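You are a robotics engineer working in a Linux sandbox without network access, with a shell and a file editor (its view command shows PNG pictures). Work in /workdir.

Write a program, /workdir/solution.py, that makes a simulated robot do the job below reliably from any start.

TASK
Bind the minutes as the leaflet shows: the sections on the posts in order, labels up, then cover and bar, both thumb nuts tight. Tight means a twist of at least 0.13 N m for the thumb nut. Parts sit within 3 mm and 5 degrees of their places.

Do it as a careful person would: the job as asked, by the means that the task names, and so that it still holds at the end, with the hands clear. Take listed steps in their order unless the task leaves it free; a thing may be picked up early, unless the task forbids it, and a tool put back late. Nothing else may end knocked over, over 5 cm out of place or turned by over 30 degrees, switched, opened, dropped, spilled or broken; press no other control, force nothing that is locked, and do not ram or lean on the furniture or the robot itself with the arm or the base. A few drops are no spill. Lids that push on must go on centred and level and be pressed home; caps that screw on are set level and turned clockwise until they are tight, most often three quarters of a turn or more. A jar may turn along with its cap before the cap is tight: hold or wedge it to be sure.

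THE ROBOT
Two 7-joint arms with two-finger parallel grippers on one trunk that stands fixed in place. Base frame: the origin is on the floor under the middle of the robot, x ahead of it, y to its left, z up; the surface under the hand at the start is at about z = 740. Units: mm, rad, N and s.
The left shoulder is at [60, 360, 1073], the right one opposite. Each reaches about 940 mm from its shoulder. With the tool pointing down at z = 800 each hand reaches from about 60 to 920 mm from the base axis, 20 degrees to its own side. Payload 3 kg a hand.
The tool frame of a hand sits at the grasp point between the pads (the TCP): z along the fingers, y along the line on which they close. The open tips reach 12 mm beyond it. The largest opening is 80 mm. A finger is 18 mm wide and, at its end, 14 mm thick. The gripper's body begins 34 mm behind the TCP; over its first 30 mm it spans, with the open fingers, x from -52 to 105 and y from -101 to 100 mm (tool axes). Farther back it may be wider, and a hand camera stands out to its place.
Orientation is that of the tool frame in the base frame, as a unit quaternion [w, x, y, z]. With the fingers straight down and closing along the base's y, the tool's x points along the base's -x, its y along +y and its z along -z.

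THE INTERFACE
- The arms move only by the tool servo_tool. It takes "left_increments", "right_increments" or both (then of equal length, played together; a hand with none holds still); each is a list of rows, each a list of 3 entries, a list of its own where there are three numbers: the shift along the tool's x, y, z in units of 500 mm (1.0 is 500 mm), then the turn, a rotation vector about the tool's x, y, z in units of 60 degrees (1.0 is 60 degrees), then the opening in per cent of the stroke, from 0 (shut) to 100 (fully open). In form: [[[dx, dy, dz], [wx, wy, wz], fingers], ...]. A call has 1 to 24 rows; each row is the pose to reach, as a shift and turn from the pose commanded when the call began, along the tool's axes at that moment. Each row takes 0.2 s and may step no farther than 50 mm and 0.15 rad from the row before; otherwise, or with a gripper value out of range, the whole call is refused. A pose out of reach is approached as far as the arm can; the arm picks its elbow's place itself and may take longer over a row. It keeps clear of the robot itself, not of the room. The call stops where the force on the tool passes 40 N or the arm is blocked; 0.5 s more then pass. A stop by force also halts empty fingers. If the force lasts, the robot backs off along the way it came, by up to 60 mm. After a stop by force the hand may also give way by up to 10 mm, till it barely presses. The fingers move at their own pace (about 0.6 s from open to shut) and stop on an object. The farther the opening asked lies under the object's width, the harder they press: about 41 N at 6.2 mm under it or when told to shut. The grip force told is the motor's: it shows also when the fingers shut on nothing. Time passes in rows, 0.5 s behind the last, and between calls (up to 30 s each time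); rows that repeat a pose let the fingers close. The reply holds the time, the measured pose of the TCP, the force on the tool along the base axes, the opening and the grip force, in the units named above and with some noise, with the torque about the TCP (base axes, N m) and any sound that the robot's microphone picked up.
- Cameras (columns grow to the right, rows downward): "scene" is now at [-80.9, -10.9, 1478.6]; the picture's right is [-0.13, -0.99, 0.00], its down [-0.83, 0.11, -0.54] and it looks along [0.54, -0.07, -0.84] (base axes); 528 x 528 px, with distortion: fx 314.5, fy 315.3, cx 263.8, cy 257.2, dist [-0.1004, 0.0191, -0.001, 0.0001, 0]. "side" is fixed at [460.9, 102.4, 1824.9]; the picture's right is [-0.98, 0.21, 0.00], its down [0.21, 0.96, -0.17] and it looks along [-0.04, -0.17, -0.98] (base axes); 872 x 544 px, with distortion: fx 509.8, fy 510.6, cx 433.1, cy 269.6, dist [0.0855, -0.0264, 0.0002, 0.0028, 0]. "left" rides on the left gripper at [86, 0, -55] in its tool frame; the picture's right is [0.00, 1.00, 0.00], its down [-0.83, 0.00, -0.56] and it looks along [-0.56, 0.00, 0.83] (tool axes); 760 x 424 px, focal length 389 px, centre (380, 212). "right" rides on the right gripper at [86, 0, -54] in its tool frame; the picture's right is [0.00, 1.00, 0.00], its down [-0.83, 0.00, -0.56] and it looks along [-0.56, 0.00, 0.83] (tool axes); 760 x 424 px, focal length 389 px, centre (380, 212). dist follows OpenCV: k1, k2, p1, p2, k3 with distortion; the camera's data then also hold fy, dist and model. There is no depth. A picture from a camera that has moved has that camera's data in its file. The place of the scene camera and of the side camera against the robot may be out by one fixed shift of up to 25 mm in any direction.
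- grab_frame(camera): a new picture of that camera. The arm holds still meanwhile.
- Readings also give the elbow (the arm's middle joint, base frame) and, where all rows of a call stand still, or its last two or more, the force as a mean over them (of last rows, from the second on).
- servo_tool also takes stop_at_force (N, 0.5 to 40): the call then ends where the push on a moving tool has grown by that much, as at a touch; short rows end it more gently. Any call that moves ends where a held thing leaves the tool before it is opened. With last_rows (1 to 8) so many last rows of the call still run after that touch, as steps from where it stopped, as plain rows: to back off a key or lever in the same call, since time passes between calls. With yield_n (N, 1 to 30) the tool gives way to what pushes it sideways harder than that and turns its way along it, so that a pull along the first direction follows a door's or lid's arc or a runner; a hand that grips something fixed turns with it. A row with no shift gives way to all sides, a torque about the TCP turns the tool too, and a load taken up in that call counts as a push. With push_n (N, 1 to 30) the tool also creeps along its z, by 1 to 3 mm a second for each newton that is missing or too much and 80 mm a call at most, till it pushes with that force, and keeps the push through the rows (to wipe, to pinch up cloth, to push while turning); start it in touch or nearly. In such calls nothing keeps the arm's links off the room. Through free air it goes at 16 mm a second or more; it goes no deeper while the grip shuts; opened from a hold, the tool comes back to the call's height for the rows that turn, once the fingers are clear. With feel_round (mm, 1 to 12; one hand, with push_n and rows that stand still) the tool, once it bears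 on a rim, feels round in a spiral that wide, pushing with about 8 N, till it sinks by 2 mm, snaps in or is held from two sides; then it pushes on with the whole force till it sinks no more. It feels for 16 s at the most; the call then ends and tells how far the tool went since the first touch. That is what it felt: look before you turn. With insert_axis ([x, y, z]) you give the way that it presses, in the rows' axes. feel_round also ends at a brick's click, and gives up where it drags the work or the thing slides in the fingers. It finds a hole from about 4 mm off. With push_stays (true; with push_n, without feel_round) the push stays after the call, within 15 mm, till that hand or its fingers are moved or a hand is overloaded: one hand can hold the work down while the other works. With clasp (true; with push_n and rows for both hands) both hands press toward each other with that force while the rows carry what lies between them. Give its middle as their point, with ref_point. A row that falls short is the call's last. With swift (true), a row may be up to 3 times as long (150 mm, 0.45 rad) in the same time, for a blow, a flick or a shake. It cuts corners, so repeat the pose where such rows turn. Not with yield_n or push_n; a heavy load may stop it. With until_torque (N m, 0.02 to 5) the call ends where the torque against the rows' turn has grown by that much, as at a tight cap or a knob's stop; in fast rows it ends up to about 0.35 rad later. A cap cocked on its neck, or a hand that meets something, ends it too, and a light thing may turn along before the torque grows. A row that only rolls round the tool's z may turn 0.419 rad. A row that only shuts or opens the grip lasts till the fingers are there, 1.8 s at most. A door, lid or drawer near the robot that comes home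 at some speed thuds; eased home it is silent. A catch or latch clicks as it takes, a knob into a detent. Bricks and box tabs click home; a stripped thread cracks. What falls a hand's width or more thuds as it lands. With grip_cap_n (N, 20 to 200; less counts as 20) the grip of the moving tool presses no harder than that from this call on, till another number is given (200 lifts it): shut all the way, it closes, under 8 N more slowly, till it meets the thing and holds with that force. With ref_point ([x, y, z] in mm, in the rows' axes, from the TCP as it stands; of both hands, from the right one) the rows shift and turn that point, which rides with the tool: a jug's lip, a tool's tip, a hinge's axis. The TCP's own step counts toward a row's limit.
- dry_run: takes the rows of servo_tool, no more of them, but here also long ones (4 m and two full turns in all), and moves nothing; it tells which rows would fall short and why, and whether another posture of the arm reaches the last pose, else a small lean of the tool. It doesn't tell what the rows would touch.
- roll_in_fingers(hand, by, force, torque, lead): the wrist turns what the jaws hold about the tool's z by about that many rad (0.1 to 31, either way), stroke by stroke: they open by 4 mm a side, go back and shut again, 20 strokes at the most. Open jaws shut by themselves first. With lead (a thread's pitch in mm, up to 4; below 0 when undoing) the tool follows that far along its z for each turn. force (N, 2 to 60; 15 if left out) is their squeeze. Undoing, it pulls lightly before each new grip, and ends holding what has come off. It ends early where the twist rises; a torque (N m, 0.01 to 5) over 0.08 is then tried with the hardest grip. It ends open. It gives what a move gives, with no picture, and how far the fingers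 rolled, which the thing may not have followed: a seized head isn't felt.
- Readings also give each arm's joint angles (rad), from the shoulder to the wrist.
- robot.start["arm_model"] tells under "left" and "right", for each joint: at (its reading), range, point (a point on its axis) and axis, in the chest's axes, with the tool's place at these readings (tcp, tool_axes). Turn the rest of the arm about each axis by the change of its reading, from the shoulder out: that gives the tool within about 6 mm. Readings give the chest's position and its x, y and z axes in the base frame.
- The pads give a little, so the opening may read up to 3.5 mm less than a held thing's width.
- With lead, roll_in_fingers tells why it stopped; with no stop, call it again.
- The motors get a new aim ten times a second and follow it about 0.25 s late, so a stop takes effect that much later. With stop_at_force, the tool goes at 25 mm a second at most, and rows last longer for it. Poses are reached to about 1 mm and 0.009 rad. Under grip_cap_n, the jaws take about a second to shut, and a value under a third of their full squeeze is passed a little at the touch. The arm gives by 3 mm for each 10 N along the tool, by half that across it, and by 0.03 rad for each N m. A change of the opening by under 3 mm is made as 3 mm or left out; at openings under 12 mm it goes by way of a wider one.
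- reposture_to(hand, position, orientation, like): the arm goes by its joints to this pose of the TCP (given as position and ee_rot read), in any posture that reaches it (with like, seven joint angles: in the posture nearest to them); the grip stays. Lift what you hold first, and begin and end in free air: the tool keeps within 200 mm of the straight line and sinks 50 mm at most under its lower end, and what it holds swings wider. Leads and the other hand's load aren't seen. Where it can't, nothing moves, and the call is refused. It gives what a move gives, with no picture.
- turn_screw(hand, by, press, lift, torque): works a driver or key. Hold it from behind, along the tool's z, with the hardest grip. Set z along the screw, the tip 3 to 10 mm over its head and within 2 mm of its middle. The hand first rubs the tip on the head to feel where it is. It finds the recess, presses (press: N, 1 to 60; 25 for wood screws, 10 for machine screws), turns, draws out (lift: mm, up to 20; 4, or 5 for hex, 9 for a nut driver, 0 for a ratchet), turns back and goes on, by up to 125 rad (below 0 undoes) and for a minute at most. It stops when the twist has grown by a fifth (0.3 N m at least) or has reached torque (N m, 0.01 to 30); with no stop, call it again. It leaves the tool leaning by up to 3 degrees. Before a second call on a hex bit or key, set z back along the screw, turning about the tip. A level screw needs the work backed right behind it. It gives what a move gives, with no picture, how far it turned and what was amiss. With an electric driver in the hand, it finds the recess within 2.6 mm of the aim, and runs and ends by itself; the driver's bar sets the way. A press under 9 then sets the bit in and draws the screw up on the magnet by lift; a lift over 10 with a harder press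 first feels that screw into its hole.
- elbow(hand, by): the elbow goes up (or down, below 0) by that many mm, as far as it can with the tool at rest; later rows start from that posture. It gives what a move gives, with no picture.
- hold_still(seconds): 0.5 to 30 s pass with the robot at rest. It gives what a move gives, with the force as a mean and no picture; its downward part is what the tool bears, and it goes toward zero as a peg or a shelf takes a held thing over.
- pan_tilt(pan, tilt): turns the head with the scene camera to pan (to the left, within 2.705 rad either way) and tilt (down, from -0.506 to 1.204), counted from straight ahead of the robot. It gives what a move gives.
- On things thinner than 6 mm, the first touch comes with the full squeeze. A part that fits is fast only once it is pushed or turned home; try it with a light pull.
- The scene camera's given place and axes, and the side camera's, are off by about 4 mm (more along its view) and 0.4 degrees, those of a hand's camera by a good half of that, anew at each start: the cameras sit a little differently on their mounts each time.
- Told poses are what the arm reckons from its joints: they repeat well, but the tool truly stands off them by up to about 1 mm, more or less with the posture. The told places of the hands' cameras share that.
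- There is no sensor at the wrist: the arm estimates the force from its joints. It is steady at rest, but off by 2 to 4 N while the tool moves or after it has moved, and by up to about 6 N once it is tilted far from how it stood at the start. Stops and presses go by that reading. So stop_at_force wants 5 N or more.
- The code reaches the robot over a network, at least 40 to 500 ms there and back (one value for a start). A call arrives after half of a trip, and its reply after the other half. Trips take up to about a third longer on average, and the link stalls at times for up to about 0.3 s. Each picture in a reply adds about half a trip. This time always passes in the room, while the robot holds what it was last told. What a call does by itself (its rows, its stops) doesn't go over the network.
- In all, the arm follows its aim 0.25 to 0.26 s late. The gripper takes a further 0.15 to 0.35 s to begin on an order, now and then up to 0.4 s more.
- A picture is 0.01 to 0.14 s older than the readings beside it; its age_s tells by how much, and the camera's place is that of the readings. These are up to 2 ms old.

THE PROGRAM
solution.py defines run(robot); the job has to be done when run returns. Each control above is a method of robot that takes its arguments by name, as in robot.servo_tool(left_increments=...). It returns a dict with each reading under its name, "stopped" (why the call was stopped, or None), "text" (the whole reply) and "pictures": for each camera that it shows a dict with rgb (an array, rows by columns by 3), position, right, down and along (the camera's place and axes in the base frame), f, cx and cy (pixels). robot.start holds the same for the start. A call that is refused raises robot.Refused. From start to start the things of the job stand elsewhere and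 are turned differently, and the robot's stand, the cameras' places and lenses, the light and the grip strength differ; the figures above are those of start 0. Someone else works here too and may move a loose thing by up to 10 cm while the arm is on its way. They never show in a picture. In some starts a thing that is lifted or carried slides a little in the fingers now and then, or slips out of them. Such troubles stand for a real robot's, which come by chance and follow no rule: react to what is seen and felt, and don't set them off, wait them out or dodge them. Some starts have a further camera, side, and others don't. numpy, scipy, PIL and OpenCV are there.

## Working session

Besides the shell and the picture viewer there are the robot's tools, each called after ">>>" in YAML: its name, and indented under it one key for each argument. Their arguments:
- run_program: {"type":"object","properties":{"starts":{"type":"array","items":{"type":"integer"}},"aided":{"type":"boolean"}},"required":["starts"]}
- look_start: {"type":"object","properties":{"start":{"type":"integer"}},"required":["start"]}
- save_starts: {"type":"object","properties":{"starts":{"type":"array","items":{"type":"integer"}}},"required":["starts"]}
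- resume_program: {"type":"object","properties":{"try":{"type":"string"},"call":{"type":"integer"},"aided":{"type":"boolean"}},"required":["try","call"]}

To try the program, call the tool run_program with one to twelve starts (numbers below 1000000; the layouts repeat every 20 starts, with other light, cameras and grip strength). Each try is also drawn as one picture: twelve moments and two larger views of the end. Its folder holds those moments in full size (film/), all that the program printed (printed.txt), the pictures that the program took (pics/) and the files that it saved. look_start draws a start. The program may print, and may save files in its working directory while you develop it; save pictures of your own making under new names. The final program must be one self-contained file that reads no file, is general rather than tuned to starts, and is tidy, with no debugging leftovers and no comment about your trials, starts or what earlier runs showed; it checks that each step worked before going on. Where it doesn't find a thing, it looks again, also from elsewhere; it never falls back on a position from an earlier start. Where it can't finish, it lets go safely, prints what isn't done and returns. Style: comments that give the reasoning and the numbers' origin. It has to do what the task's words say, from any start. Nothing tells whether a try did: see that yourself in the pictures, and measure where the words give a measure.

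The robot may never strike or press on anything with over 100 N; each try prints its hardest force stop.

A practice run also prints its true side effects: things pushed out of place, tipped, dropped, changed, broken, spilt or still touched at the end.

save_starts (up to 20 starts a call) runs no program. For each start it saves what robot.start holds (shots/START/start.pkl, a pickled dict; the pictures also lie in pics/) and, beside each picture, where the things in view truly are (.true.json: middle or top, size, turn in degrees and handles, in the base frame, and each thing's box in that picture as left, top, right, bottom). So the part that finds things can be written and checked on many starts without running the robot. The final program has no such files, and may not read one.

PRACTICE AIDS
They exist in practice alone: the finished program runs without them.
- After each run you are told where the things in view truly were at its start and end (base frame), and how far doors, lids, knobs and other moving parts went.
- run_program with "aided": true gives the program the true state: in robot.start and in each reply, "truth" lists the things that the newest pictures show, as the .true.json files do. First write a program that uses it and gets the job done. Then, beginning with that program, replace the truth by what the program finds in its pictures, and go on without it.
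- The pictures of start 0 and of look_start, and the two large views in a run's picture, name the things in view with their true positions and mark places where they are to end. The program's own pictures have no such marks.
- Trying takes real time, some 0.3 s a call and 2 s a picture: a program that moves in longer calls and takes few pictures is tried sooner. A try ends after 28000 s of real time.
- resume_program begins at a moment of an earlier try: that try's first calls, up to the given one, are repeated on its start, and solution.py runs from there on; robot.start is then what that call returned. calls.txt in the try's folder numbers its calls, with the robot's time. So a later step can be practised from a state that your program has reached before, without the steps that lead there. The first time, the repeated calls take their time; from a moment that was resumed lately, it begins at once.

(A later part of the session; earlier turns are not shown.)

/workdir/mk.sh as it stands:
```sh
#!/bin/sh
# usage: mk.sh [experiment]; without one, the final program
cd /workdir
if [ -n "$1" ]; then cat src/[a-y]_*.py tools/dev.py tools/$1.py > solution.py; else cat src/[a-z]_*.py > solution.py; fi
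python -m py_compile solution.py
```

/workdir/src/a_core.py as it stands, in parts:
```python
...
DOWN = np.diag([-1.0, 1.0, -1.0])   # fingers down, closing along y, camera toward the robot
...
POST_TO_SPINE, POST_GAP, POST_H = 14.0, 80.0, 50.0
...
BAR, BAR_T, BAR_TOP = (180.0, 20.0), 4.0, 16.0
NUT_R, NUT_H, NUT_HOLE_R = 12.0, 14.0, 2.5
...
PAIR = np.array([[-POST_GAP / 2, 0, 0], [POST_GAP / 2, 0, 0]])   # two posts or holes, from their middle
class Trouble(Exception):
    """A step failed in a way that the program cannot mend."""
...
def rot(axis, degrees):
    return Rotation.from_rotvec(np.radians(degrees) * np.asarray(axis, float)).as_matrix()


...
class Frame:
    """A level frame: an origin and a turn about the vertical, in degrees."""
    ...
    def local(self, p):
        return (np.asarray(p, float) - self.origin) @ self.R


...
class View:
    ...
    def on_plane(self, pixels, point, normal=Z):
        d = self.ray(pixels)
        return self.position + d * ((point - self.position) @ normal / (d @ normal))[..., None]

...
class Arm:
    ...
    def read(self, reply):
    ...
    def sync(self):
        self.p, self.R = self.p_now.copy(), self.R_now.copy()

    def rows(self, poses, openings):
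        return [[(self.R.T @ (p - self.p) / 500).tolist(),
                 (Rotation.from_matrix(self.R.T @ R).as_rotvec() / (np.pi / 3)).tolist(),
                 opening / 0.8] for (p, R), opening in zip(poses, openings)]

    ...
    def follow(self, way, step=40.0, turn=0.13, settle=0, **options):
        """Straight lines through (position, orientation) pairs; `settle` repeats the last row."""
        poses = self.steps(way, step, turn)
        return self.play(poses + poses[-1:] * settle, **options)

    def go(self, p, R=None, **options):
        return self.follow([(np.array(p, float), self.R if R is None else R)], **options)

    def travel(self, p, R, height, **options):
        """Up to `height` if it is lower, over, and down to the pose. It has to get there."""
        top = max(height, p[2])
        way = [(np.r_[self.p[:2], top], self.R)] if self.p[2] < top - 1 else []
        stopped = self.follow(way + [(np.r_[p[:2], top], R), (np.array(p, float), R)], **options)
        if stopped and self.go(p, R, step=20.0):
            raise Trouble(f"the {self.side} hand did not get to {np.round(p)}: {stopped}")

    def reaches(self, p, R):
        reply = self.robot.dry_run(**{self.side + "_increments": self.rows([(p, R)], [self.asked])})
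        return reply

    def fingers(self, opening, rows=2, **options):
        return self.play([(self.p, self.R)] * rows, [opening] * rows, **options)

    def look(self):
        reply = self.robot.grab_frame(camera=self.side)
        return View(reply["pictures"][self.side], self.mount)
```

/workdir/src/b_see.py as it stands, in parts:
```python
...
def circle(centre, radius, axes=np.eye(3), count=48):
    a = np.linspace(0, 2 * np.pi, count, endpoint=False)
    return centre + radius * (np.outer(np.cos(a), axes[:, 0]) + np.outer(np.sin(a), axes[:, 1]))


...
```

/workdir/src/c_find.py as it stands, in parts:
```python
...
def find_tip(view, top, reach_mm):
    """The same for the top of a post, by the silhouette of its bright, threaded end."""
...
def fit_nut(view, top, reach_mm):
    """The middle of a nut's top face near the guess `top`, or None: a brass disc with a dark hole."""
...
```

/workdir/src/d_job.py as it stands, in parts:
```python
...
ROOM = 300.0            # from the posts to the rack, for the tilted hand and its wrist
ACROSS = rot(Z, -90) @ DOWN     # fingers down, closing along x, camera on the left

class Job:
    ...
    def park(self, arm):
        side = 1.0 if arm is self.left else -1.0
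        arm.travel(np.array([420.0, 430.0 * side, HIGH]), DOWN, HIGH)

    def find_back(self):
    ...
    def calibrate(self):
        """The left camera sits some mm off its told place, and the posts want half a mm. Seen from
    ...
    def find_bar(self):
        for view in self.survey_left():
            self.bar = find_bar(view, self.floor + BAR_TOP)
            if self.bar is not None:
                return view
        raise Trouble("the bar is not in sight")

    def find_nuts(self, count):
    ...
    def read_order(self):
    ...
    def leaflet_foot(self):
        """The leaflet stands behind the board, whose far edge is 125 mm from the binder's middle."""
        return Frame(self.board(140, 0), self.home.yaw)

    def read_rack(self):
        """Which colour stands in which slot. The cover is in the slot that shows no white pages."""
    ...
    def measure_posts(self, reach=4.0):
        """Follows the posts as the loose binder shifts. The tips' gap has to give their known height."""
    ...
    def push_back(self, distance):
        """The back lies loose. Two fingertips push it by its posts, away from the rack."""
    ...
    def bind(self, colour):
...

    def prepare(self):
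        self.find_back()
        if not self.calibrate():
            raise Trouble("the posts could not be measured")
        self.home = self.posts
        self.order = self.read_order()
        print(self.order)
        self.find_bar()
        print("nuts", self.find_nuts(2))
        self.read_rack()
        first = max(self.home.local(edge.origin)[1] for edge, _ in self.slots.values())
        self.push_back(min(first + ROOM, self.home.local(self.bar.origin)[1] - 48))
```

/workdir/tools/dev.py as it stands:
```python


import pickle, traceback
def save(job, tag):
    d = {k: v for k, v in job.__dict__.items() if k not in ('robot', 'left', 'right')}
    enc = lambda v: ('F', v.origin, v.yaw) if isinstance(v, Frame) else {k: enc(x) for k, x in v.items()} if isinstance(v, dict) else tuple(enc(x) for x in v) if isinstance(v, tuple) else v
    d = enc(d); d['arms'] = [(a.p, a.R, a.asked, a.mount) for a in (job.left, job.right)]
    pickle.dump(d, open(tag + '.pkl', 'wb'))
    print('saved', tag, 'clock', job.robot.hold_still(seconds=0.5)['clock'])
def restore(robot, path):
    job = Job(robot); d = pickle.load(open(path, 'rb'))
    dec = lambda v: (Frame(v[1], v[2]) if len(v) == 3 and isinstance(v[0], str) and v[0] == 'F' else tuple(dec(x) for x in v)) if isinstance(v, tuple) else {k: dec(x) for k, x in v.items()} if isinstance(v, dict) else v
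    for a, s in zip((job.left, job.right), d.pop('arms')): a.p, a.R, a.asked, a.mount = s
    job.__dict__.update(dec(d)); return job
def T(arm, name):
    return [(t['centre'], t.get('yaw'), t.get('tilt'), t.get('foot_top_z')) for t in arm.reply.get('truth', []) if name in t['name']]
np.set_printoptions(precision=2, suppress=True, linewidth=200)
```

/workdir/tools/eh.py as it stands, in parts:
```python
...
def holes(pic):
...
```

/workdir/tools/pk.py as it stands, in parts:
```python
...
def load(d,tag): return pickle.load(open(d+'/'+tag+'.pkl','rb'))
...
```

View /workdir/runs/016_start0/film.png

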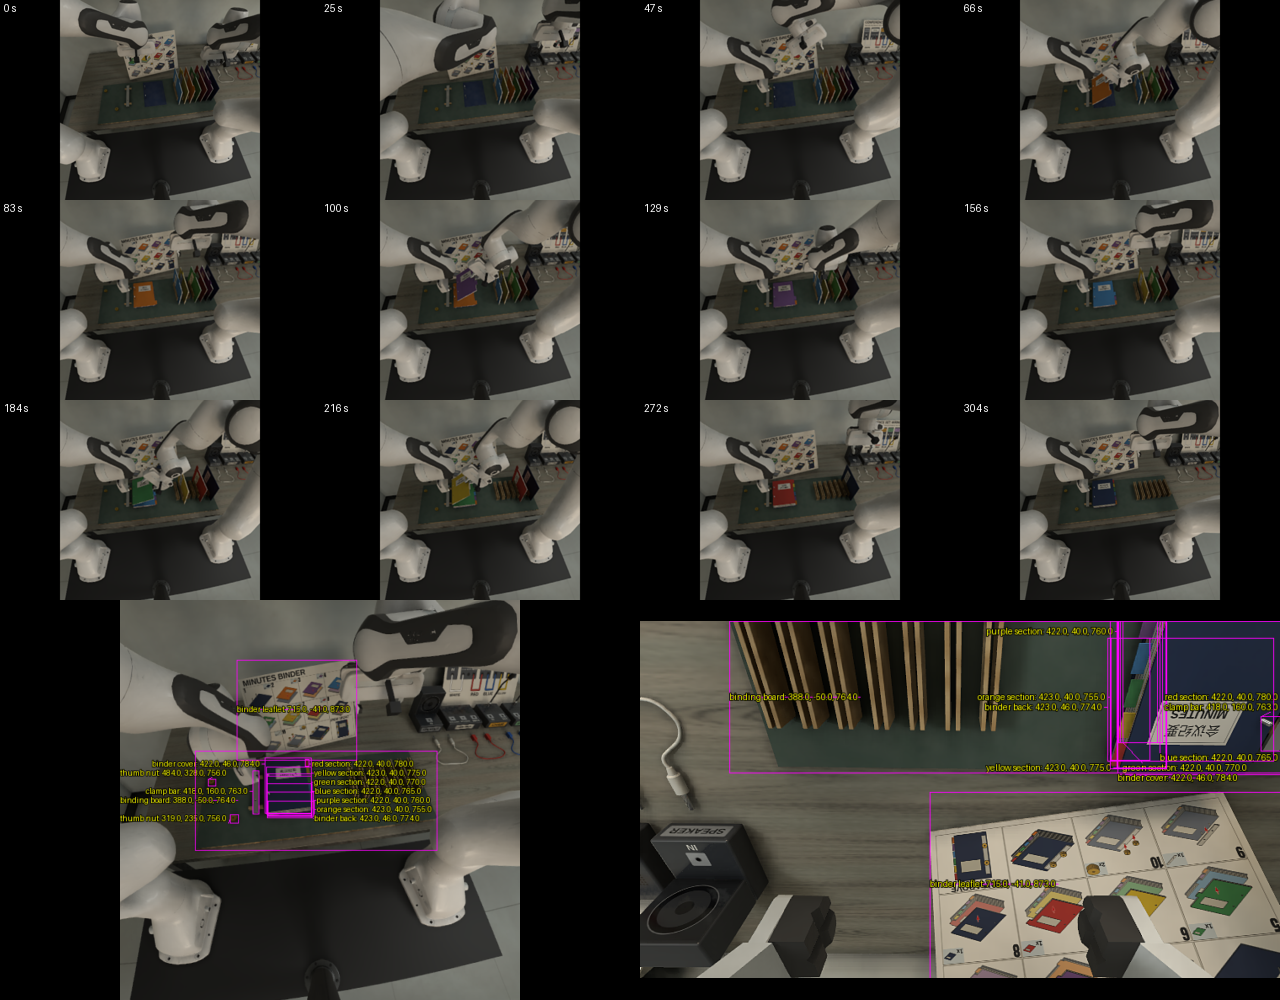

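```bash
cd /workdir; python - <<'E'
s=open('src/a_core.py').read()
s=s.replace('''        reply = self.robot.dry_run(**{self.side + "_increments": self.rows([(p, R)], [self.asked])})
        return reply
''','''        reply = self.robot.dry_run(**{self.side + "_increments": self.rows([(p, R)], [self.asked])})
        return "short" not in reply["text"]
''')
s=s.replace('''    def fingers(self, opening''','''    def lift(self, by, **options):
        return self.go(self.p + by * Z, **options)

    def fingers(self, opening''')
open('src/a_core.py','w').write(s)
s=open('src/d_job.py').read()
i=s.index('    def prepare(self):')
s=s[:i]+'''    # ------------------------------------------------------------ bar

    def look_close(self, point, R):
        """A picture from 50 mm short of a grip. Parts and posts are all measured from this offset,
        so what is left of the camera's error is the same for both and drops out."""
        self.left.travel(point + R @ [-20, 0, -50], R, self.floor + LOW, settle=3)
        return self.left.look()

    def see_pair(self, view, guess, find, reach):
        """The frame between two holes or tips that lie level at the height of `guess`, or None."""
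        found = [find(view, point, reach) for point in guess.points(PAIR)]
        a, b = view.on_plane(np.array([pixel for pixel, _ in found]), guess.origin)
        print("pair", guess.local((a + b) / 2).round(1), round(np.linalg.norm(b - a), 1), [round(s, 2) for _, s in found])
        if min(score for _, score in found) < 0.4 or abs(np.linalg.norm(b - a) - POST_GAP) > 1.5:
            return None
        return Frame((a + b) / 2, np.degrees(np.arctan2(*(b - a)[1::-1])))

    def pick_bar(self):
        """Takes the bar between its holes. Returns where the hand holds it, in the bar's frame."""
        hand = self.left
        for _ in range(3):
            hand.asked = BAR[1] + 14
            B = self.see_pair(self.look_close(self.bar.origin, self.bar.R @ DOWN), self.bar, find_hole, 5.0)
            if B is not None:
                hand.go(B.at(0, 0, 20), B.R @ DOWN)
                hand.go(B.at(0, 0, 4.5), step=8.0, settle=3, stop_at_force=10)
                hand.fingers(0.0, rows=4)
                grip = B.local(hand.p_now) * [1, 0, 1]
                hand.lift(70, step=15.0)
                print("bar grip", hand.opening, grip)
                hand.look()
                if abs(hand.opening - BAR[1]) < 4:
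                    return grip
            hand.fingers(80.0)
            self.find_bar()
        raise Trouble("the bar could not be picked up")

    def lay_bar(self):
        hand = self.left
        self.posts = P = self.see_pair(self.look_close(self.posts.origin, self.posts.R @ DOWN),
                                       self.posts, find_tip, 3.0) or self.posts
        grip = self.pick_bar()
        hand.travel(P.at(*grip) + 30 * Z, P.R @ DOWN, self.floor + LOW)
        hand.lift(-22, step=8.0, settle=3)
        hand.look()
        stopped = hand.lift(-13, step=1.5, settle=1, stop_at_force=8)
        print("bar down", stopped, hand.p_now - P.at(*grip), hand.force)
        if stopped:
            raise Trouble("the bar did not go on the posts")
        hand.fingers(BAR[1] + 16, rows=3)
        self.bar = None
        hand.lift(50)
        hand.fingers(80.0)
        self.measure_posts()

    # ------------------------------------------------------------ nuts

    def obstacles(self, others):
        """Points on top of what stands on and behind the board, with the nuts at `others`."""
        def grid(xs, ys, z):
            return [[x, y, z] for x in np.arange(xs[0], xs[1] + 1, 4.0) for y in np.arange(ys[0], ys[1] + 1, 4.0)]
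        points = [self.posts.points(grid((-108, 108), (-138, 14), self.stack - POST_H))]
        points += [circle(tip + 9 * Z, NUT_R) for tip in self.posts.points(PAIR)]
        points += [circle(top, NUT_R) for top in others]
        points += [self.rests.points(grid((x - 6, x + 6), (-30, 30), -BAR_T)) for x in (-65, 65)]
        if self.bar is not None:
            points.append(self.bar.points(grid((-90, 90), (-10, 10), 0)))
        page = [[0.7 * z, y, z - POST_H] for y in range(-400, 401, 20) for z in range(0, 260, 10)]
        return np.vstack(points + [self.leaflet_foot().points(page) + POST_H * Z])

    def nut_grips(self, top, others):
        """Orientations of the hand for gripping a nut, the roomiest and plainest first."""
        points, ranked = self.obstacles(others), []
        for yaw in range(-165, 16, 15):
            for lean in (0, -8, 8, -15, 15):
                R = self.home.R @ rot(Z, yaw) @ DOWN @ rot(Y, lean)
                q = (points - top - NUT_GRIP * Z) @ R
                q[:, 1] = np.abs(q[:, 1])
                room = min(np.linalg.norm(q - np.clip(q, low, high), axis=1).min() for low, high in HAND)
                ranked.append((min(room, 12.0) - 0.25 * abs(lean) - 0.01 * abs(yaw), R, room, yaw, lean))
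        ranked.sort(key=lambda entry: -entry[0])
        print("grips", self.home.local(top).round(), [(round(e[2], 1),) + e[3:] for e in ranked[:2]])
        return [e[1] for e in ranked]

    def pick_nut(self, index=0):
        """Takes one of the loose nuts. Returns the way from its top to the TCP."""
        hand = self.left
        for _ in range(4):
            top, others = self.nuts[index], self.nuts[:index] + self.nuts[index + 1:]
            R = next((R for R in self.nut_grips(top, others)[:25] if hand.reaches(top, R)), None)
            if R is None:
                break
            hand.asked = 2 * NUT_R + 16
            top = fit_nut(self.look_close(top, R), top, 6.0)
            if top is not None:
                hand.go(top + 20 * Z)
                hand.go(top + NUT_GRIP * Z, step=8.0, settle=3, stop_at_force=10)
                hand.fingers(0.0, rows=4)
                grip = hand.p_now - top
                grip -= R[:, 1] * (grip @ R[:, 1])          # the closing fingers centre the nut
                hand.lift(LOW - NUT_H, step=15.0)
                print("nut grip", hand.opening, grip, hand.reply["left_grasp_force"])
                if abs(hand.opening - 2 * NUT_R) < 4:
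                    self.nuts = others
                    return grip
            hand.fingers(80.0)
            self.nuts, index = self.find_nuts(len(self.nuts)), 0
        raise Trouble("a thumb nut could not be picked up")

    def clear_nuts(self):
        """Moves nuts out of the back's way and from beside the bar's middle, to beyond the bar."""
        for _ in range(5):
            in_way = [k for k, (x, y, _) in enumerate(self.rests.local(top) for top in self.nuts)
                      if (abs(x) < 135 and y < 0) or np.hypot(x, y) < 55]
            if not in_way:
                return
            grip = self.pick_nut(in_way[0])
            spots = [self.rests.at(x, y, NUT_H - BAR_TOP) for y in (100, 150) for x in (0, -65, 65)]
            spot = next(s for s in spots if all(np.linalg.norm(s - top) > 60 for top in self.nuts))
            self.left.travel(spot + grip + 10 * Z, self.left.R, self.floor + LOW)
            self.left.lift(-10, step=4.0, settle=1, stop_at_force=10)
            self.left.fingers(2 * NUT_R + 16, rows=3)
            self.left.lift(40)
            self.nuts.append(spot)

    def set_nut(self, end):
        """Sets a nut on one post, where it sinks by 5 mm to the thread's start. Returns that tip."""
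        hand = self.left
        tip = self.posts.points(PAIR)[end]
        view = self.look_close(tip, self.home.R @ DOWN)
        pixel, score = find_tip(view, tip, 3.0)
        print("tip", view.on_plane(pixel, tip) - tip, round(score, 2))
        if score > 0.45:
            tip = view.on_plane(pixel, tip)
        grip = self.pick_nut()
        over = tip + grip + NUT_H * Z
        hand.travel(over + 16 * Z, hand.R, self.floor + LOW, settle=3)
        hand.look()
        hand.go(over + 3 * Z, step=8.0, settle=2)
        stopped = hand.go(over - 5 * Z, step=1.0, settle=1, stop_at_force=6)
        print("nut down", stopped, hand.p_now - over, hand.force)
        if hand.p_now[2] > over[2] - 3:
            raise Trouble("a thumb nut did not go on its post")
        hand.fingers(2 * NUT_R + 14, rows=3)
        hand.go(tip + (NUT_H - 5 + 1.5) * Z, self.home.R @ DOWN, step=5.0, settle=1)
        return tip

    def run_down(self):
        for _ in range(4):
            reply = self.left.read(self.robot.roll_in_fingers(hand="left", by=31, force=15, torque=0.2, lead=PITCH))
            self.left.sync()
            self.left.asked = self.left.opening
            print("roll", reply["fingers rolled"], reply["stopped"], self.left.p_now)
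            if reply["stopped"]:
                return

    def stroke(self, at):
        """Turns the hand clockwise about `at` in small moves. Returns the mean twist read after them."""
        twists = []
        for yaw in np.linspace(15, -150, 25)[1:]:
            self.left.go(at, self.home.R @ rot(Z, yaw) @ DOWN)
            twists.append(self.left.reply["left_moment"][2])
        return np.mean(twists)

    def tighten(self, end):
        hand, R = self.left, self.home.R @ rot(Z, 15) @ DOWN
        top = self.posts.points(PAIR)[end] + (self.stack + BAR_T + NUT_H - POST_H) * Z
        hand.asked = 2 * NUT_R + 14
        seen = fit_nut(self.look_close(top, R), top, 6.0)
        print("nut top", None if seen is None else seen - top)
        at = (top if seen is None else seen) + 1.5 * Z
        hand.go(at + 20 * Z)
        hand.go(at, step=8.0, settle=1)
        idle, firm = self.stroke(at), 0
        for _ in range(8):
            hand.go(at, R)
            hand.fingers(0.0, rows=5, grip_cap_n=45)
            twist = self.stroke(at) - idle
            print("twist", round(twist, 3), round(idle, 3), hand.reply["left_grasp_force"], hand.opening)
            hand.fingers(2 * NUT_R + 14, rows=3, grip_cap_n=200)
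            firm += twist > TIGHT
            if firm == 2:
                break
        hand.lift(50)

    # ------------------------------------------------------------ all of it

    def push_home(self):
        P, hand, R = self.posts, self.left, self.home.R @ ACROSS
        hand.travel(P.at(0, 31, -16), R, P.origin[2] + 45)
        hand.go(P.origin * [1, 0, 1] + self.home.origin * [0, 1, 0] + self.home.R @ [0, 21, -16], step=8.0)
        hand.follow([(hand.p + 8 * Y, R), (hand.p + 8 * Y + 80 * Z, R)])
        self.posts = self.home
        self.measure_posts(8.0)

    def prepare(self):
        self.find_back()
        if not self.calibrate():
            raise Trouble("the posts could not be measured")
        self.home = self.posts
        self.order = self.read_order()
        print(self.order)
        self.find_bar()
        self.rests = self.bar
        self.nuts = self.find_nuts(2)
        self.clear_nuts()
        self.read_rack()
        first = max(self.home.local(edge.origin)[1] for edge, _ in self.slots.values())
        self.push_back(min(first + ROOM, self.home.local(self.bar.origin)[1] - 48))

    def do(self):
        self.prepare()
        for colour in self.order + ["navy"]:
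            print("---", colour)
            self.bind(colour)
        self.park(self.right)
        self.push_home()
        self.lay_bar()
        for end in (0, 1):
            self.set_nut(end)
            self.run_down()
            self.left.lift(50)
        for end in (0, 1):
            self.tighten(end)
        self.left.fingers(80.0)
        self.left.look()
        self.park(self.left)
'''
s=s.replace('''ACROSS = rot''','''LOW = 90.0              # over the board: fingertips and a held nut clear the posts and their nuts
NUT_GRIP = 2.5          # from a nut's top up to the TCP; the fingertips stay 4 mm over the board
PITCH = 0.8             # the posts are M5
TIGHT = 0.13            # N m, as the task asks
# The hand as boxes in the tool frame, for y >= 0: fingertip (open 40 mm), finger and body.
HAND = (([-9, 12, -12], [9, 34, 12]), ([-14, 12, -34], [14, 50, -12]), ([-52, 0, -300], [105, 101, -34]))
ACROSS = rot''')
open('src/d_job.py','w').write(s)
E
cat >> tools/dev.py <<'E'
class Logged:
    def __init__(s, robot): s._r = robot; s.log = []; s.start = robot.start; s.Refused = robot.Refused; s.n = 0
    def __getattr__(s, name):
        f = getattr(s._r, name)
        def g(**kw):
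            r = f(**kw); s.n += 1
            fr = traceback.extract_stack()[:-1]
            where = [x.name for x in fr if x.name not in ('play', 'follow', 'go', 'travel', 'run', 'do', '<module>', 'lift', 'fingers', 'look')][-2:]
            s.log.append(dict(n=s.n, name=name, where=where, kw={k: v for k, v in kw.items() if 'incr' not in k}, reply={k: v for k, v in r.items() if k not in ('pictures',)}))
            if r.get('stopped') or 'sound' in r.get('text', '') or 'heard' in r.get('text', ''): print('!!', s.n, where, r.get('stopped'), [l for l in r['text'].split('\n') if 'sound' in l or 'heard' in l])
            return r
        return g
    def dump(s): pickle.dump(s.log, open('log.pkl', 'wb'))
E
cat > tools/x6.py <<'E'
def run(robot):
    robot = Logged(robot); job = Job(robot)
    try:
        job.do(); print('DONE')
    except Exception as e:
        print('FAILED at call', robot.n, traceback.format_exc()[-500:])
    robot.dump()
    try: save(job, 'end')
    except Exception as e: print(e)
E
./mk.sh x6
```

```text
(no output)
```

>>> run_program:
  starts: [3,4]
  aided: true

```text
start 3: the program ran to its end; ended at 1028 s after 444 calls; force stops 0; side effects: none; picture: runs/024_start3/film.png
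truly, at the start (base frame, mm): orange section middle [408.0, -218.0, 829.0], turned 44.0 degrees; purple section middle [408.0, -335.0, 829.0], turned 43.0 degrees; blue section middle [408.0, -140.0, 829.0], turned 43.0 degrees; green section middle [408.0, -257.0, 829.0], turned 42.0 degrees; yellow section middle [408.0, -179.0, 829.0], turned 41.0 degrees; red section middle [408.0, -296.0, 829.0], turned 40.0 degrees; binder cover middle [408.0, -374.0, 825.0], turned -57.0 degrees; clamp bar middle [418.0, 210.0, 763.0], turned -90.0 degrees; thumb nut middle [295.0, 331.0, 756.0], turned 95.0 degrees; thumb nut middle [404.0, 149.0, 756.0], turned -96.0 degrees; binder leaflet middle [673.0, 7.0, 873.0], turned -93.0 degrees; loudspeaker middle [713.0, -550.0, 816.0], turned -90.0 degrees; white plug middle [585.0, -554.0, 747.0], turned -90.0 degrees; binder back middle [423.0, 20.0, 774.0], turned -90.0 degrees; binding board middle [388.0, 0.0, 764.0], turned -90.0 degrees; white lead middle [494.0, -590.0, 743.0]
truly, at the end (base frame, mm): orange section middle [421.0, 17.0, 755.0], turned -90.0 degrees; purple section middle [422.0, 17.0, 760.0], turned -90.0 degrees; blue section middle [421.0, 17.0, 765.0], turned -90.0 degrees; green section middle [422.0, 17.0, 770.0], turned -90.0 degrees; yellow section middle [420.0, 17.0, 775.0], turned -91.0 degrees; red section middle [421.0, 17.0, 780.0], turned -90.0 degrees; binder cover middle [421.0, 22.0, 784.0], turned -90.0 degrees; clamp bar middle [422.0, 85.0, 787.0], turned -90.0 degrees; thumb nut middle [382.0, 85.0, 796.0], turned -65.0 degrees; thumb nut middle [462.0, 84.0, 796.0], turned -11.0 degrees; white lead middle [494.0, -590.0, 743.0]; white plug middle [585.0, -554.0, 747.0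], turned -90.0 degrees; white plug middle [585.0, -626.0, 747.0], turned -90.0 degrees
 0.6 -0.3 -1. ]
holes [0.6 1.2 4.3] [0.6 0.2 0.3] 0.16 0.57 [-0.4 -1.2 -0.9]
holes [-0.4 -0.4 -3.1] [-0.4  1.4 -0.2] 0.16 0.58 [0.2 1.7 0.6]
posts [-0.1  0.3  0.1] 0.25 0.72
--- navy
edge [-0. -1.  0.] 0.7
grip 2.7 [-1.1  1.5 -1.7]
holes [-3.6 -1.4 16.1] [-3.6  0.6 -0.9] 0.42 0.59 [ 0.  -0.5 -0.9]
holes [0.5 1.4 4.1] [0.5 0.5 0.1] -0.11 0.58 [-1.1 -0.3 -2.7]
holes [-0.2 -1.2 -3.8] [-0.2  0.6 -0.9] 0.16 0.62 [-0.4  1.9 -1.6]
posts [-0.3  0.1  0.1] -0.03 0.78
posts [-0.4  2.   0.1] 0.49 0.79
pair [-0.3 -0.7  0. ] 80.0 [0.67, 0.8]
pair [ 0.8 -0.   0. ] 79.7 [0.53, 0.73]
bar grip 19.1 [-0.37  0.    4.61]
bar down None [-0.   -0.18 -4.9 ] [ 0.7 -0.1 -0.1]
posts [0.4 0.5 1.1] 0.35 0.59
tip [-0.47  1.1   0.  ] 0.66
grips [-128.  249.  -36.] [(np.float64(38.5), 0, 0), (np.float64(43.9), -15, 0)]
nut grip 23.1 [-0.37 -0.    2.51] 28.3
!! 220 ['_run_code', 'set_nut'] stopped in row 9 (left hand): the force on the tool changed by as much as was asked; the commanded pose now lies on the row's line, as far along as the tool got []
nut down stopped in row 9 (left hand): the force on the tool changed by as much as was asked; the commanded pose now lies on the row's line, as far along as the tool got [-0.84 -0.61 -4.5 ] [1.1 1.  1. ]
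roll 19.548 None [382.7  83.3 807. ]
roll 15.708 None [382.7  83.4 804.9]
!! 225 ['_run_code', 'run_down'] the twist at the wrist rose to the torque asked for []
roll 3.037 the twist at the wrist rose to the torque asked for [382.3  83.2 804.7]
tip [-1.15  0.91  0.  ] 0.65
grips [ -6. 228. -36.] [(np.float64(38.5), 0, 0), (np.float64(38.5), -15, 0)]
nut grip 23.1 [-0.62 -0.    2.01] 27.8
!! 239 ['_run_code', 'set_nut'] stopped in row 9 (left hand): the force on the tool changed by as much as was asked; the commanded pose now lies on the row's line, as far along as the tool got []
nut down stopped in row 9 (left hand): the force on the tool changed by as much as was asked; the commanded pose now lies on the row's line, as far along as the tool got [-0.59  0.16 -4.3 ] [ 0.5 -0.1  1. ]
roll 19.373 None [461.6  84.9 806. ]
roll 15.708 None [461.8  84.1 804. ]
!! 244 ['_run_code', 'run_down'] the twist at the wrist rose to the torque asked for []
roll 3.665 the twist at the wrist rose to the torque asked for [462.1  83.8 803.8]
nut top [-1.02  1.14  0.  ]
twist 0.183 0.117 27.7 23.1
twist 0.205 0.117 27.6 23.1
nut top [-1.03  0.55  0.  ]
twist 0.14 0.125 27.9 23.1
twist 0.094 0.125 28.0 22.9
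twist 0.142 0.125 28.2 22.7
DONE
saved end clock 1028.3

start 4: the program ran to its end; ended at 1368 s after 750 calls; force stops 32, the hardest at 60 N; side effects: none; picture: runs/024_start4/film.png
truly, at the start (base frame, mm): orange section middle [508.0, -268.0, 829.0], turned 35.0 degrees; purple section middle [508.0, -385.0, 829.0], turned 35.0 degrees; blue section middle [508.0, -190.0, 829.0], turned 34.0 degrees; green section middle [508.0, -307.0, 829.0], turned 34.0 degrees; yellow section middle [508.0, -229.0, 829.0], turned 33.0 degrees; red section middle [508.0, -346.0, 829.0], turned 32.0 degrees; binder cover middle [508.0, -424.0, 825.0], turned -51.0 degrees; clamp bar middle [518.0, 160.0, 763.0], turned -90.0 degrees; thumb nut middle [635.0, 107.0, 756.0], turned 123.0 degrees; thumb nut middle [435.0, 78.0, 756.0], turned 126.0 degrees; binder back middle [523.0, -30.0, 774.0], turned -90.0 degrees; binding board middle [488.0, -50.0, 764.0], turned -90.0 degrees; white lead middle [594.0, -640.0, 743.0]; white plug middle [685.0, -604.0, 747.0], turned -90.0 degrees; white plug middle [685.0, -676.0, 747.0], turned -90.0 degrees; loudspeaker middle [813.0, -600.0, 816.0], turned -90.0 degrees
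truly, at the end (base frame, mm): orange section middle [506.0, 14.0, 755.0], turned -96.0 degrees; purple section middle [507.0, 14.0, 760.0], turned -96.0 degrees; blue section middle [506.0, 14.0, 765.0], turned -96.0 degrees; green section middle [506.0, 14.0, 770.0], turned -96.0 degrees; yellow section middle [506.0, 14.0, 775.0], turned -96.0 degrees; red section middle [506.0, 14.0, 780.0], turned -96.0 degrees; binder cover middle [507.0, 19.0, 784.0], turned -96.0 degrees; clamp bar middle [513.0, 82.0, 787.0], turned -97.0 degrees; thumb nut middle [473.0, 86.0, 796.0], turned -40.0 degrees; thumb nut middle [553.0, 77.0, 797.0], turned -38.0 degrees
ed in row 1 (left hand): the force on the tool passed its limit at 51 N (the readings are from after the stop); the commanded pose is now the measured one []
!! 305 ['tighten', 'stroke'] stopped in row 2 (left hand): the force on the tool passed its limit at 43 N (the readings are from after the stop); the commanded pose is now the measured one []
!! 306 ['tighten', 'stroke'] stopped in row 1 (left hand): the force on the tool passed its limit at 47 N (the readings are from after the stop); the commanded pose is now the measured one []
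!! 307 ['tighten', 'stroke'] stopped in row 2 (left hand): the force on the tool passed its limit at 46 N (the readings are from after the stop); the commanded pose is now the measured one []
!! 308 ['tighten', 'stroke'] stopped in row 2 (left hand): the force on the tool passed its limit at 45 N (the readings are from after the stop); the commanded pose is now the measured one []
twist -0.117 0.356 0.5 0.0
!! 321 ['tighten', 'stroke'] stopped in row 1 (left hand): the held thing left the tool; the commanded pose is now the measured one []
twist -0.101 0.356 23.9 0.0
twist -0.178 0.356 24.4 0.0
twist -0.216 0.356 24.3 0.0
twist -0.195 0.356 23.8 0.0
twist -0.177 0.356 24.4 0.0
twist -0.216 0.356 23.8 0.0
twist -0.23 0.356 24.3 0.0
nut top None
!! 505 ['tighten', 'stroke'] stopped in row 2 (left hand): the force on the tool passed its limit at 47 N (the readings are from after the stop); the commanded pose is now the measured one []
!! 507 ['tighten', 'stroke'] stopped in row 2 (left hand): the force on the tool passed its limit at 46 N (the readings are from after the stop); the commanded pose is now the measured one []
!! 508 ['tighten', 'stroke'] stopped in row 2 (left hand): the force on the tool passed its limit at 42 N (the readings are from after the stop); the commanded pose is now the measured one []
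!! 509 ['tighten', 'stroke'] stopped in row 2 (left hand): the force on the tool passed its limit at 40 N (the readings are from after the stop); the commanded pose is now the measured one []
!! 510 ['tighten', 'stroke'] stopped in row 2 (left hand): the force on the tool passed its limit at 49 N (the readings are from after the stop); the commanded pose is now the measured one []
twist -0.047 0.22 24.0 0.0
twist -0.078 0.22 23.9 0.0
twist -0.125 0.22 24.0 0.0
twist -0.059 0.22 24.3 0.0
twist -0.076 0.22 24.0 0.0
twist -0.053 0.22 24.2 0.0
twist -0.091 0.22 23.9 0.0
twist -0.084 0.22 23.8 0.0
DONE
saved end clock 1368.3
```

```bash
cd /workdir; ls -la --time-style=full-iso runs/024_start3/calls.txt runs/024_start4/calls.txt runs/024_start3/solution.py runs/024_start4/solution.py runs/024_start3/pics | head -8; ls -la --time-style=full-iso runs/024_start4/pics | sed -n '4p;$p';  grep -v "^!! [345]" runs/024_start4/printed.txt | cut -c1-200 | grep -v -E "^(holes|edge|grip )"
cat > tools/lg.py <<'E'
import sys,pickle,numpy as np
d=sys.argv[1]; a,b=int(sys.argv[2]),int(sys.argv[3]); side=sys.argv[4]; names=sys.argv[5:]
for e in pickle.load(open(d+'/log.pkl','rb')):
    if a<=e['n']<=b:
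        r=e['reply']
        t=[(x['name'].split()[-1][:4],[int(v) for v in x['centre']],x.get('yaw'),x.get('tilt')) for x in r.get('truth',[]) if any(n in x['name'] for n in names) and 'centre' in x]
        print(e['n'],e['name'][:5],e['where'][-1],r.get('clock'),r.get(side+'_position'),r.get(side+'_force'),r.get(side+'_opening'),str(r.get('stopped') or '')[:40],*t)
E
```

```text
-rw-r--r-- 1 agent agent 10087 1970-01-01 00:00:00.000000000 +0000 runs/024_start3/calls.txt
-rw-r--r-- 1 agent agent 49170 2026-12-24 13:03:36.091436336 +0000 runs/024_start3/solution.py
-rw-r--r-- 1 agent agent 17396 1970-01-01 00:00:00.000000000 +0000 runs/024_start4/calls.txt
-rw-r--r-- 1 agent agent 49170 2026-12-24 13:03:36.640190278 +0000 runs/024_start4/solution.py

runs/024_start3/pics:
total 31092
drwxr-xr-x 2 agent agent   4096 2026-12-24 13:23:39.008784019 +0000 .
-rw-r--r-- 1 agent agent    190 1970-01-01 00:00:00.000000000 +0000 000_left.json
-rw-r--r-- 1 agent agent 381952 1970-01-01 00:00:00.000000000 +0000 804_left.png
calibration [  1.37  -1.27   0.86  -0.     0.    -0.   522.98  32.68 797.3   -0.06] 1.1
['orange', 'purple', 'blue', 'green', 'yellow', 'red']
grips [113.  75. -36.] [(np.float64(0.0), 0, 0), (np.float64(0.0), -15, 0)]
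nut grip 23.1 [ 0.24 -0.    2.2 ] 30.7
grips [-88.  46. -36.] [(np.float64(6.8), -60, -15), (np.float64(4.7), -60, -8)]
nut grip 23.1 [ 0.27 -0.46  2.3 ] 31.4
rack [[0.0, 0.0], [-2.0, -38.0], [-2.0, -76.0], [-2.0, -114.0], [-0.0, -152.0], [-2.0, -190.0]] [ 1. 11. 10.  1.  5.  2.] (np.float64(-16.0), np.float64(52.0), np.float64(-80.0), np.float64(18.0), np.
posts [-1.1 -1.  -0.1] -0.16 0.76
--- orange
posts [ 0.4  2.1 -0. ] -0.42 0.69
--- purple
posts [-0.1  0.2  0.1] 0.02 0.68
--- blue
posts [ 0.1 -0.7  0.1] -0.09 0.65
--- green
posts [0.1 0.  0.8] -0.58 0.61
--- yellow
posts [0.1 0.4 0. ] 0.42 0.6
--- red
posts [-0.1 -0.3 -0.2] 0.09 0.69
--- navy
posts [-0.1 -0.1 -0.3] 0.01 0.76
posts [-0.3  1.5 -0.5] -0.07 0.72
pair [-0.  -0.4  0. ] 79.9 [0.65, 0.76]
pair [0.1 0.2 0. ] 79.8 [0.55, 0.68]
bar grip 18.8 [0.75 0.   3.9 ]
bar down None [ 0.7  -0.17 -2.9 ] [-2.2 -0.4  4.4]
posts [ 0.  -0.4  0.7] 0.25 0.59
tip [-0.39  1.54  0.  ] 0.59
grips [ -6. 228. -36.] [(np.float64(36.5), 0, 0), (np.float64(36.5), -15, 0)]
nut grip 23.1 [ 0.95 -0.    2.1 ] 30.8
!! 230 ['_run_code', 'set_nut'] stopped in row 9 (left hand): the force on the tool changed by as much as was asked; the commanded pose now lies on the row's line, as far along as the tool got []
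nut down stopped in row 9 (left hand): the force on the tool changed by as much as was asked; the commanded pose now lies on the row's line, as far along as the tool got [ 0.58 -0.25 -4.6 ] [-0.3 -0.5
roll 20.42 None [483.1  35.6 804.3]
roll 15.708 None [482.1  34.8 802.6]
!! 235 ['_run_code', 'run_down'] the twist at the wrist rose to the torque asked for []
roll 3.211 the twist at the wrist rose to the torque asked for [481.9  35.  802.4]
tip [-1.54  2.13  0.  ] 0.61
grips [-71. 227. -36.] [(np.float64(25.9), 0, 0), (np.float64(24.5), -15, 0)]
nut grip 23.1 [-0.62  0.    2.2 ] 30.8
!! 249 ['_run_code', 'set_nut'] stopped in row 9 (left hand): the force on the tool changed by as much as was asked; the commanded pose now lies on the row's line, as far along as the tool got []
nut down stopped in row 9 (left hand): the force on the tool changed by as much as was asked; the commanded pose now lies on the row's line, as far along as the tool got [-0.2   0.17 -4.4 ] [ 0.1 -0.8
roll 20.246 None [560.   36.  803.4]
!! 253 ['_run_code', 'run_down'] the grip shut on nothing []
roll 12.566 the grip shut on nothing [559.4  37.6 802.6]
nut top None
!! 260 ['tighten', 'stroke'] stopped in row 1 (left hand): the force on the tool passed its limit at 51 N (the readings are from after the stop); the commanded pose is now the measured one []
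!! 262 ['tighten', 'stroke'] stopped in row 2 (left hand): the force on the tool passed its limit at 52 N (the readings are from after the stop); the commanded pose is now the measured one []
!! 264 ['tighten', 'stroke'] stopped in row 2 (left hand): the force on the tool passed its limit at 51 N (the readings are from after the stop); the commanded pose is now the measured one []
!! 266 ['tighten', 'stroke'] stopped in row 1 (left hand): the force on the tool passed its limit at 52 N (the readings are from after the stop); the commanded pose is now the measured one []
!! 268 ['tighten', 'stroke'] stopped in row 1 (left hand): the force on the tool passed its limit at 45 N (the readings are from after the stop); the commanded pose is now the measured one []
!! 270 ['tighten', 'stroke'] stopped in row 1 (left hand): the force on the tool passed its limit at 46 N (the readings are from after the stop); the commanded pose is now the measured one []
!! 272 ['tighten', 'stroke'] stopped in row 2 (left hand): the force on the tool passed its limit at 54 N (the readings are from after the stop); the commanded pose is now the measured one []
!! 274 ['tighten', 'stroke'] stopped in row 1 (left hand): the force on the tool passed its limit at 45 N (the readings are from after the stop); the commanded pose is now the measured one []
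!! 276 ['tighten', 'stroke'] stopped in row 1 (left hand): the force on the tool passed its limit at 44 N (the readings are from after the stop); the commanded pose is now the measured one []
!! 278 ['tighten', 'stroke'] stopped in row 1 (left hand): the force on the tool passed its limit at 44 N (the readings are from after the stop); the commanded pose is now the measured one []
!! 280 ['tighten', 'stroke'] stopped in row 1 (left hand): the force on the tool passed its limit at 44 N (the readings are from after the stop); the commanded pose is now the measured one []
!! 282 ['tighten', 'stroke'] stopped in row 1 (left hand): the force on the tool passed its limit at 56 N (the readings are from after the stop); the commanded pose is now the measured one []
!! 283 ['_run_code', 'tighten'] stopped in row 17 (left hand): the force on the tool passed its limit at 45 N (the readings are from after the stop); the commanded pose is now the measured one []
!! 285 ['tighten', 'stroke'] stopped in row 7 (left hand): the force on the tool passed its limit at 46 N (the readings are from after the stop); the commanded pose is now the measured one []
!! 286 ['tighten', 'stroke'] stopped in row 1 (left hand): the force on the tool passed its limit at 42 N (the readings are from after the stop); the commanded pose is now the measured one []
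!! 290 ['tighten', 'stroke'] stopped in row 1 (left hand): the force on the tool passed its limit at 55 N (the readings are from after the stop); the commanded pose is now the measured one []
!! 292 ['tighten', 'stroke'] stopped in row 1 (left hand): the force on the tool passed its limit at 53 N (the readings are from after the stop); the commanded pose is now the measured one []
!! 294 ['tighten', 'stroke'] stopped in row 1 (left hand): the force on the tool passed its limit at 46 N (the readings are from after the stop); the commanded pose is now the measured one []
!! 296 ['tighten', 'stroke'] stopped in row 1 (left hand): the force on the tool passed its limit at 58 N (the readings are from after the stop); the commanded pose is now the measured one []
!! 298 ['tighten', 'stroke'] stopped in row 1 (left hand): the force on the tool passed its limit at 60 N (the readings are from after the stop); the commanded pose is now the measured one []
twist -0.117 0.356 0.5 0.0
twist -0.101 0.356 23.9 0.0
twist -0.178 0.356 24.4 0.0
twist -0.216 0.356 24.3 0.0
twist -0.195 0.356 23.8 0.0
twist -0.177 0.356 24.4 0.0
twist -0.216 0.356 23.8 0.0
twist -0.23 0.356 24.3 0.0
nut top None
twist -0.047 0.22 24.0 0.0
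twist -0.078 0.22 23.9 0.0
twist -0.125 0.22 24.0 0.0
twist -0.059 0.22 24.3 0.0
twist -0.076 0.22 24.0 0.0
twist -0.053 0.22 24.2 0.0
twist -0.091 0.22 23.9 0.0
twist -0.084 0.22 23.8 0.0
DONE
saved end clock 1368.3
```

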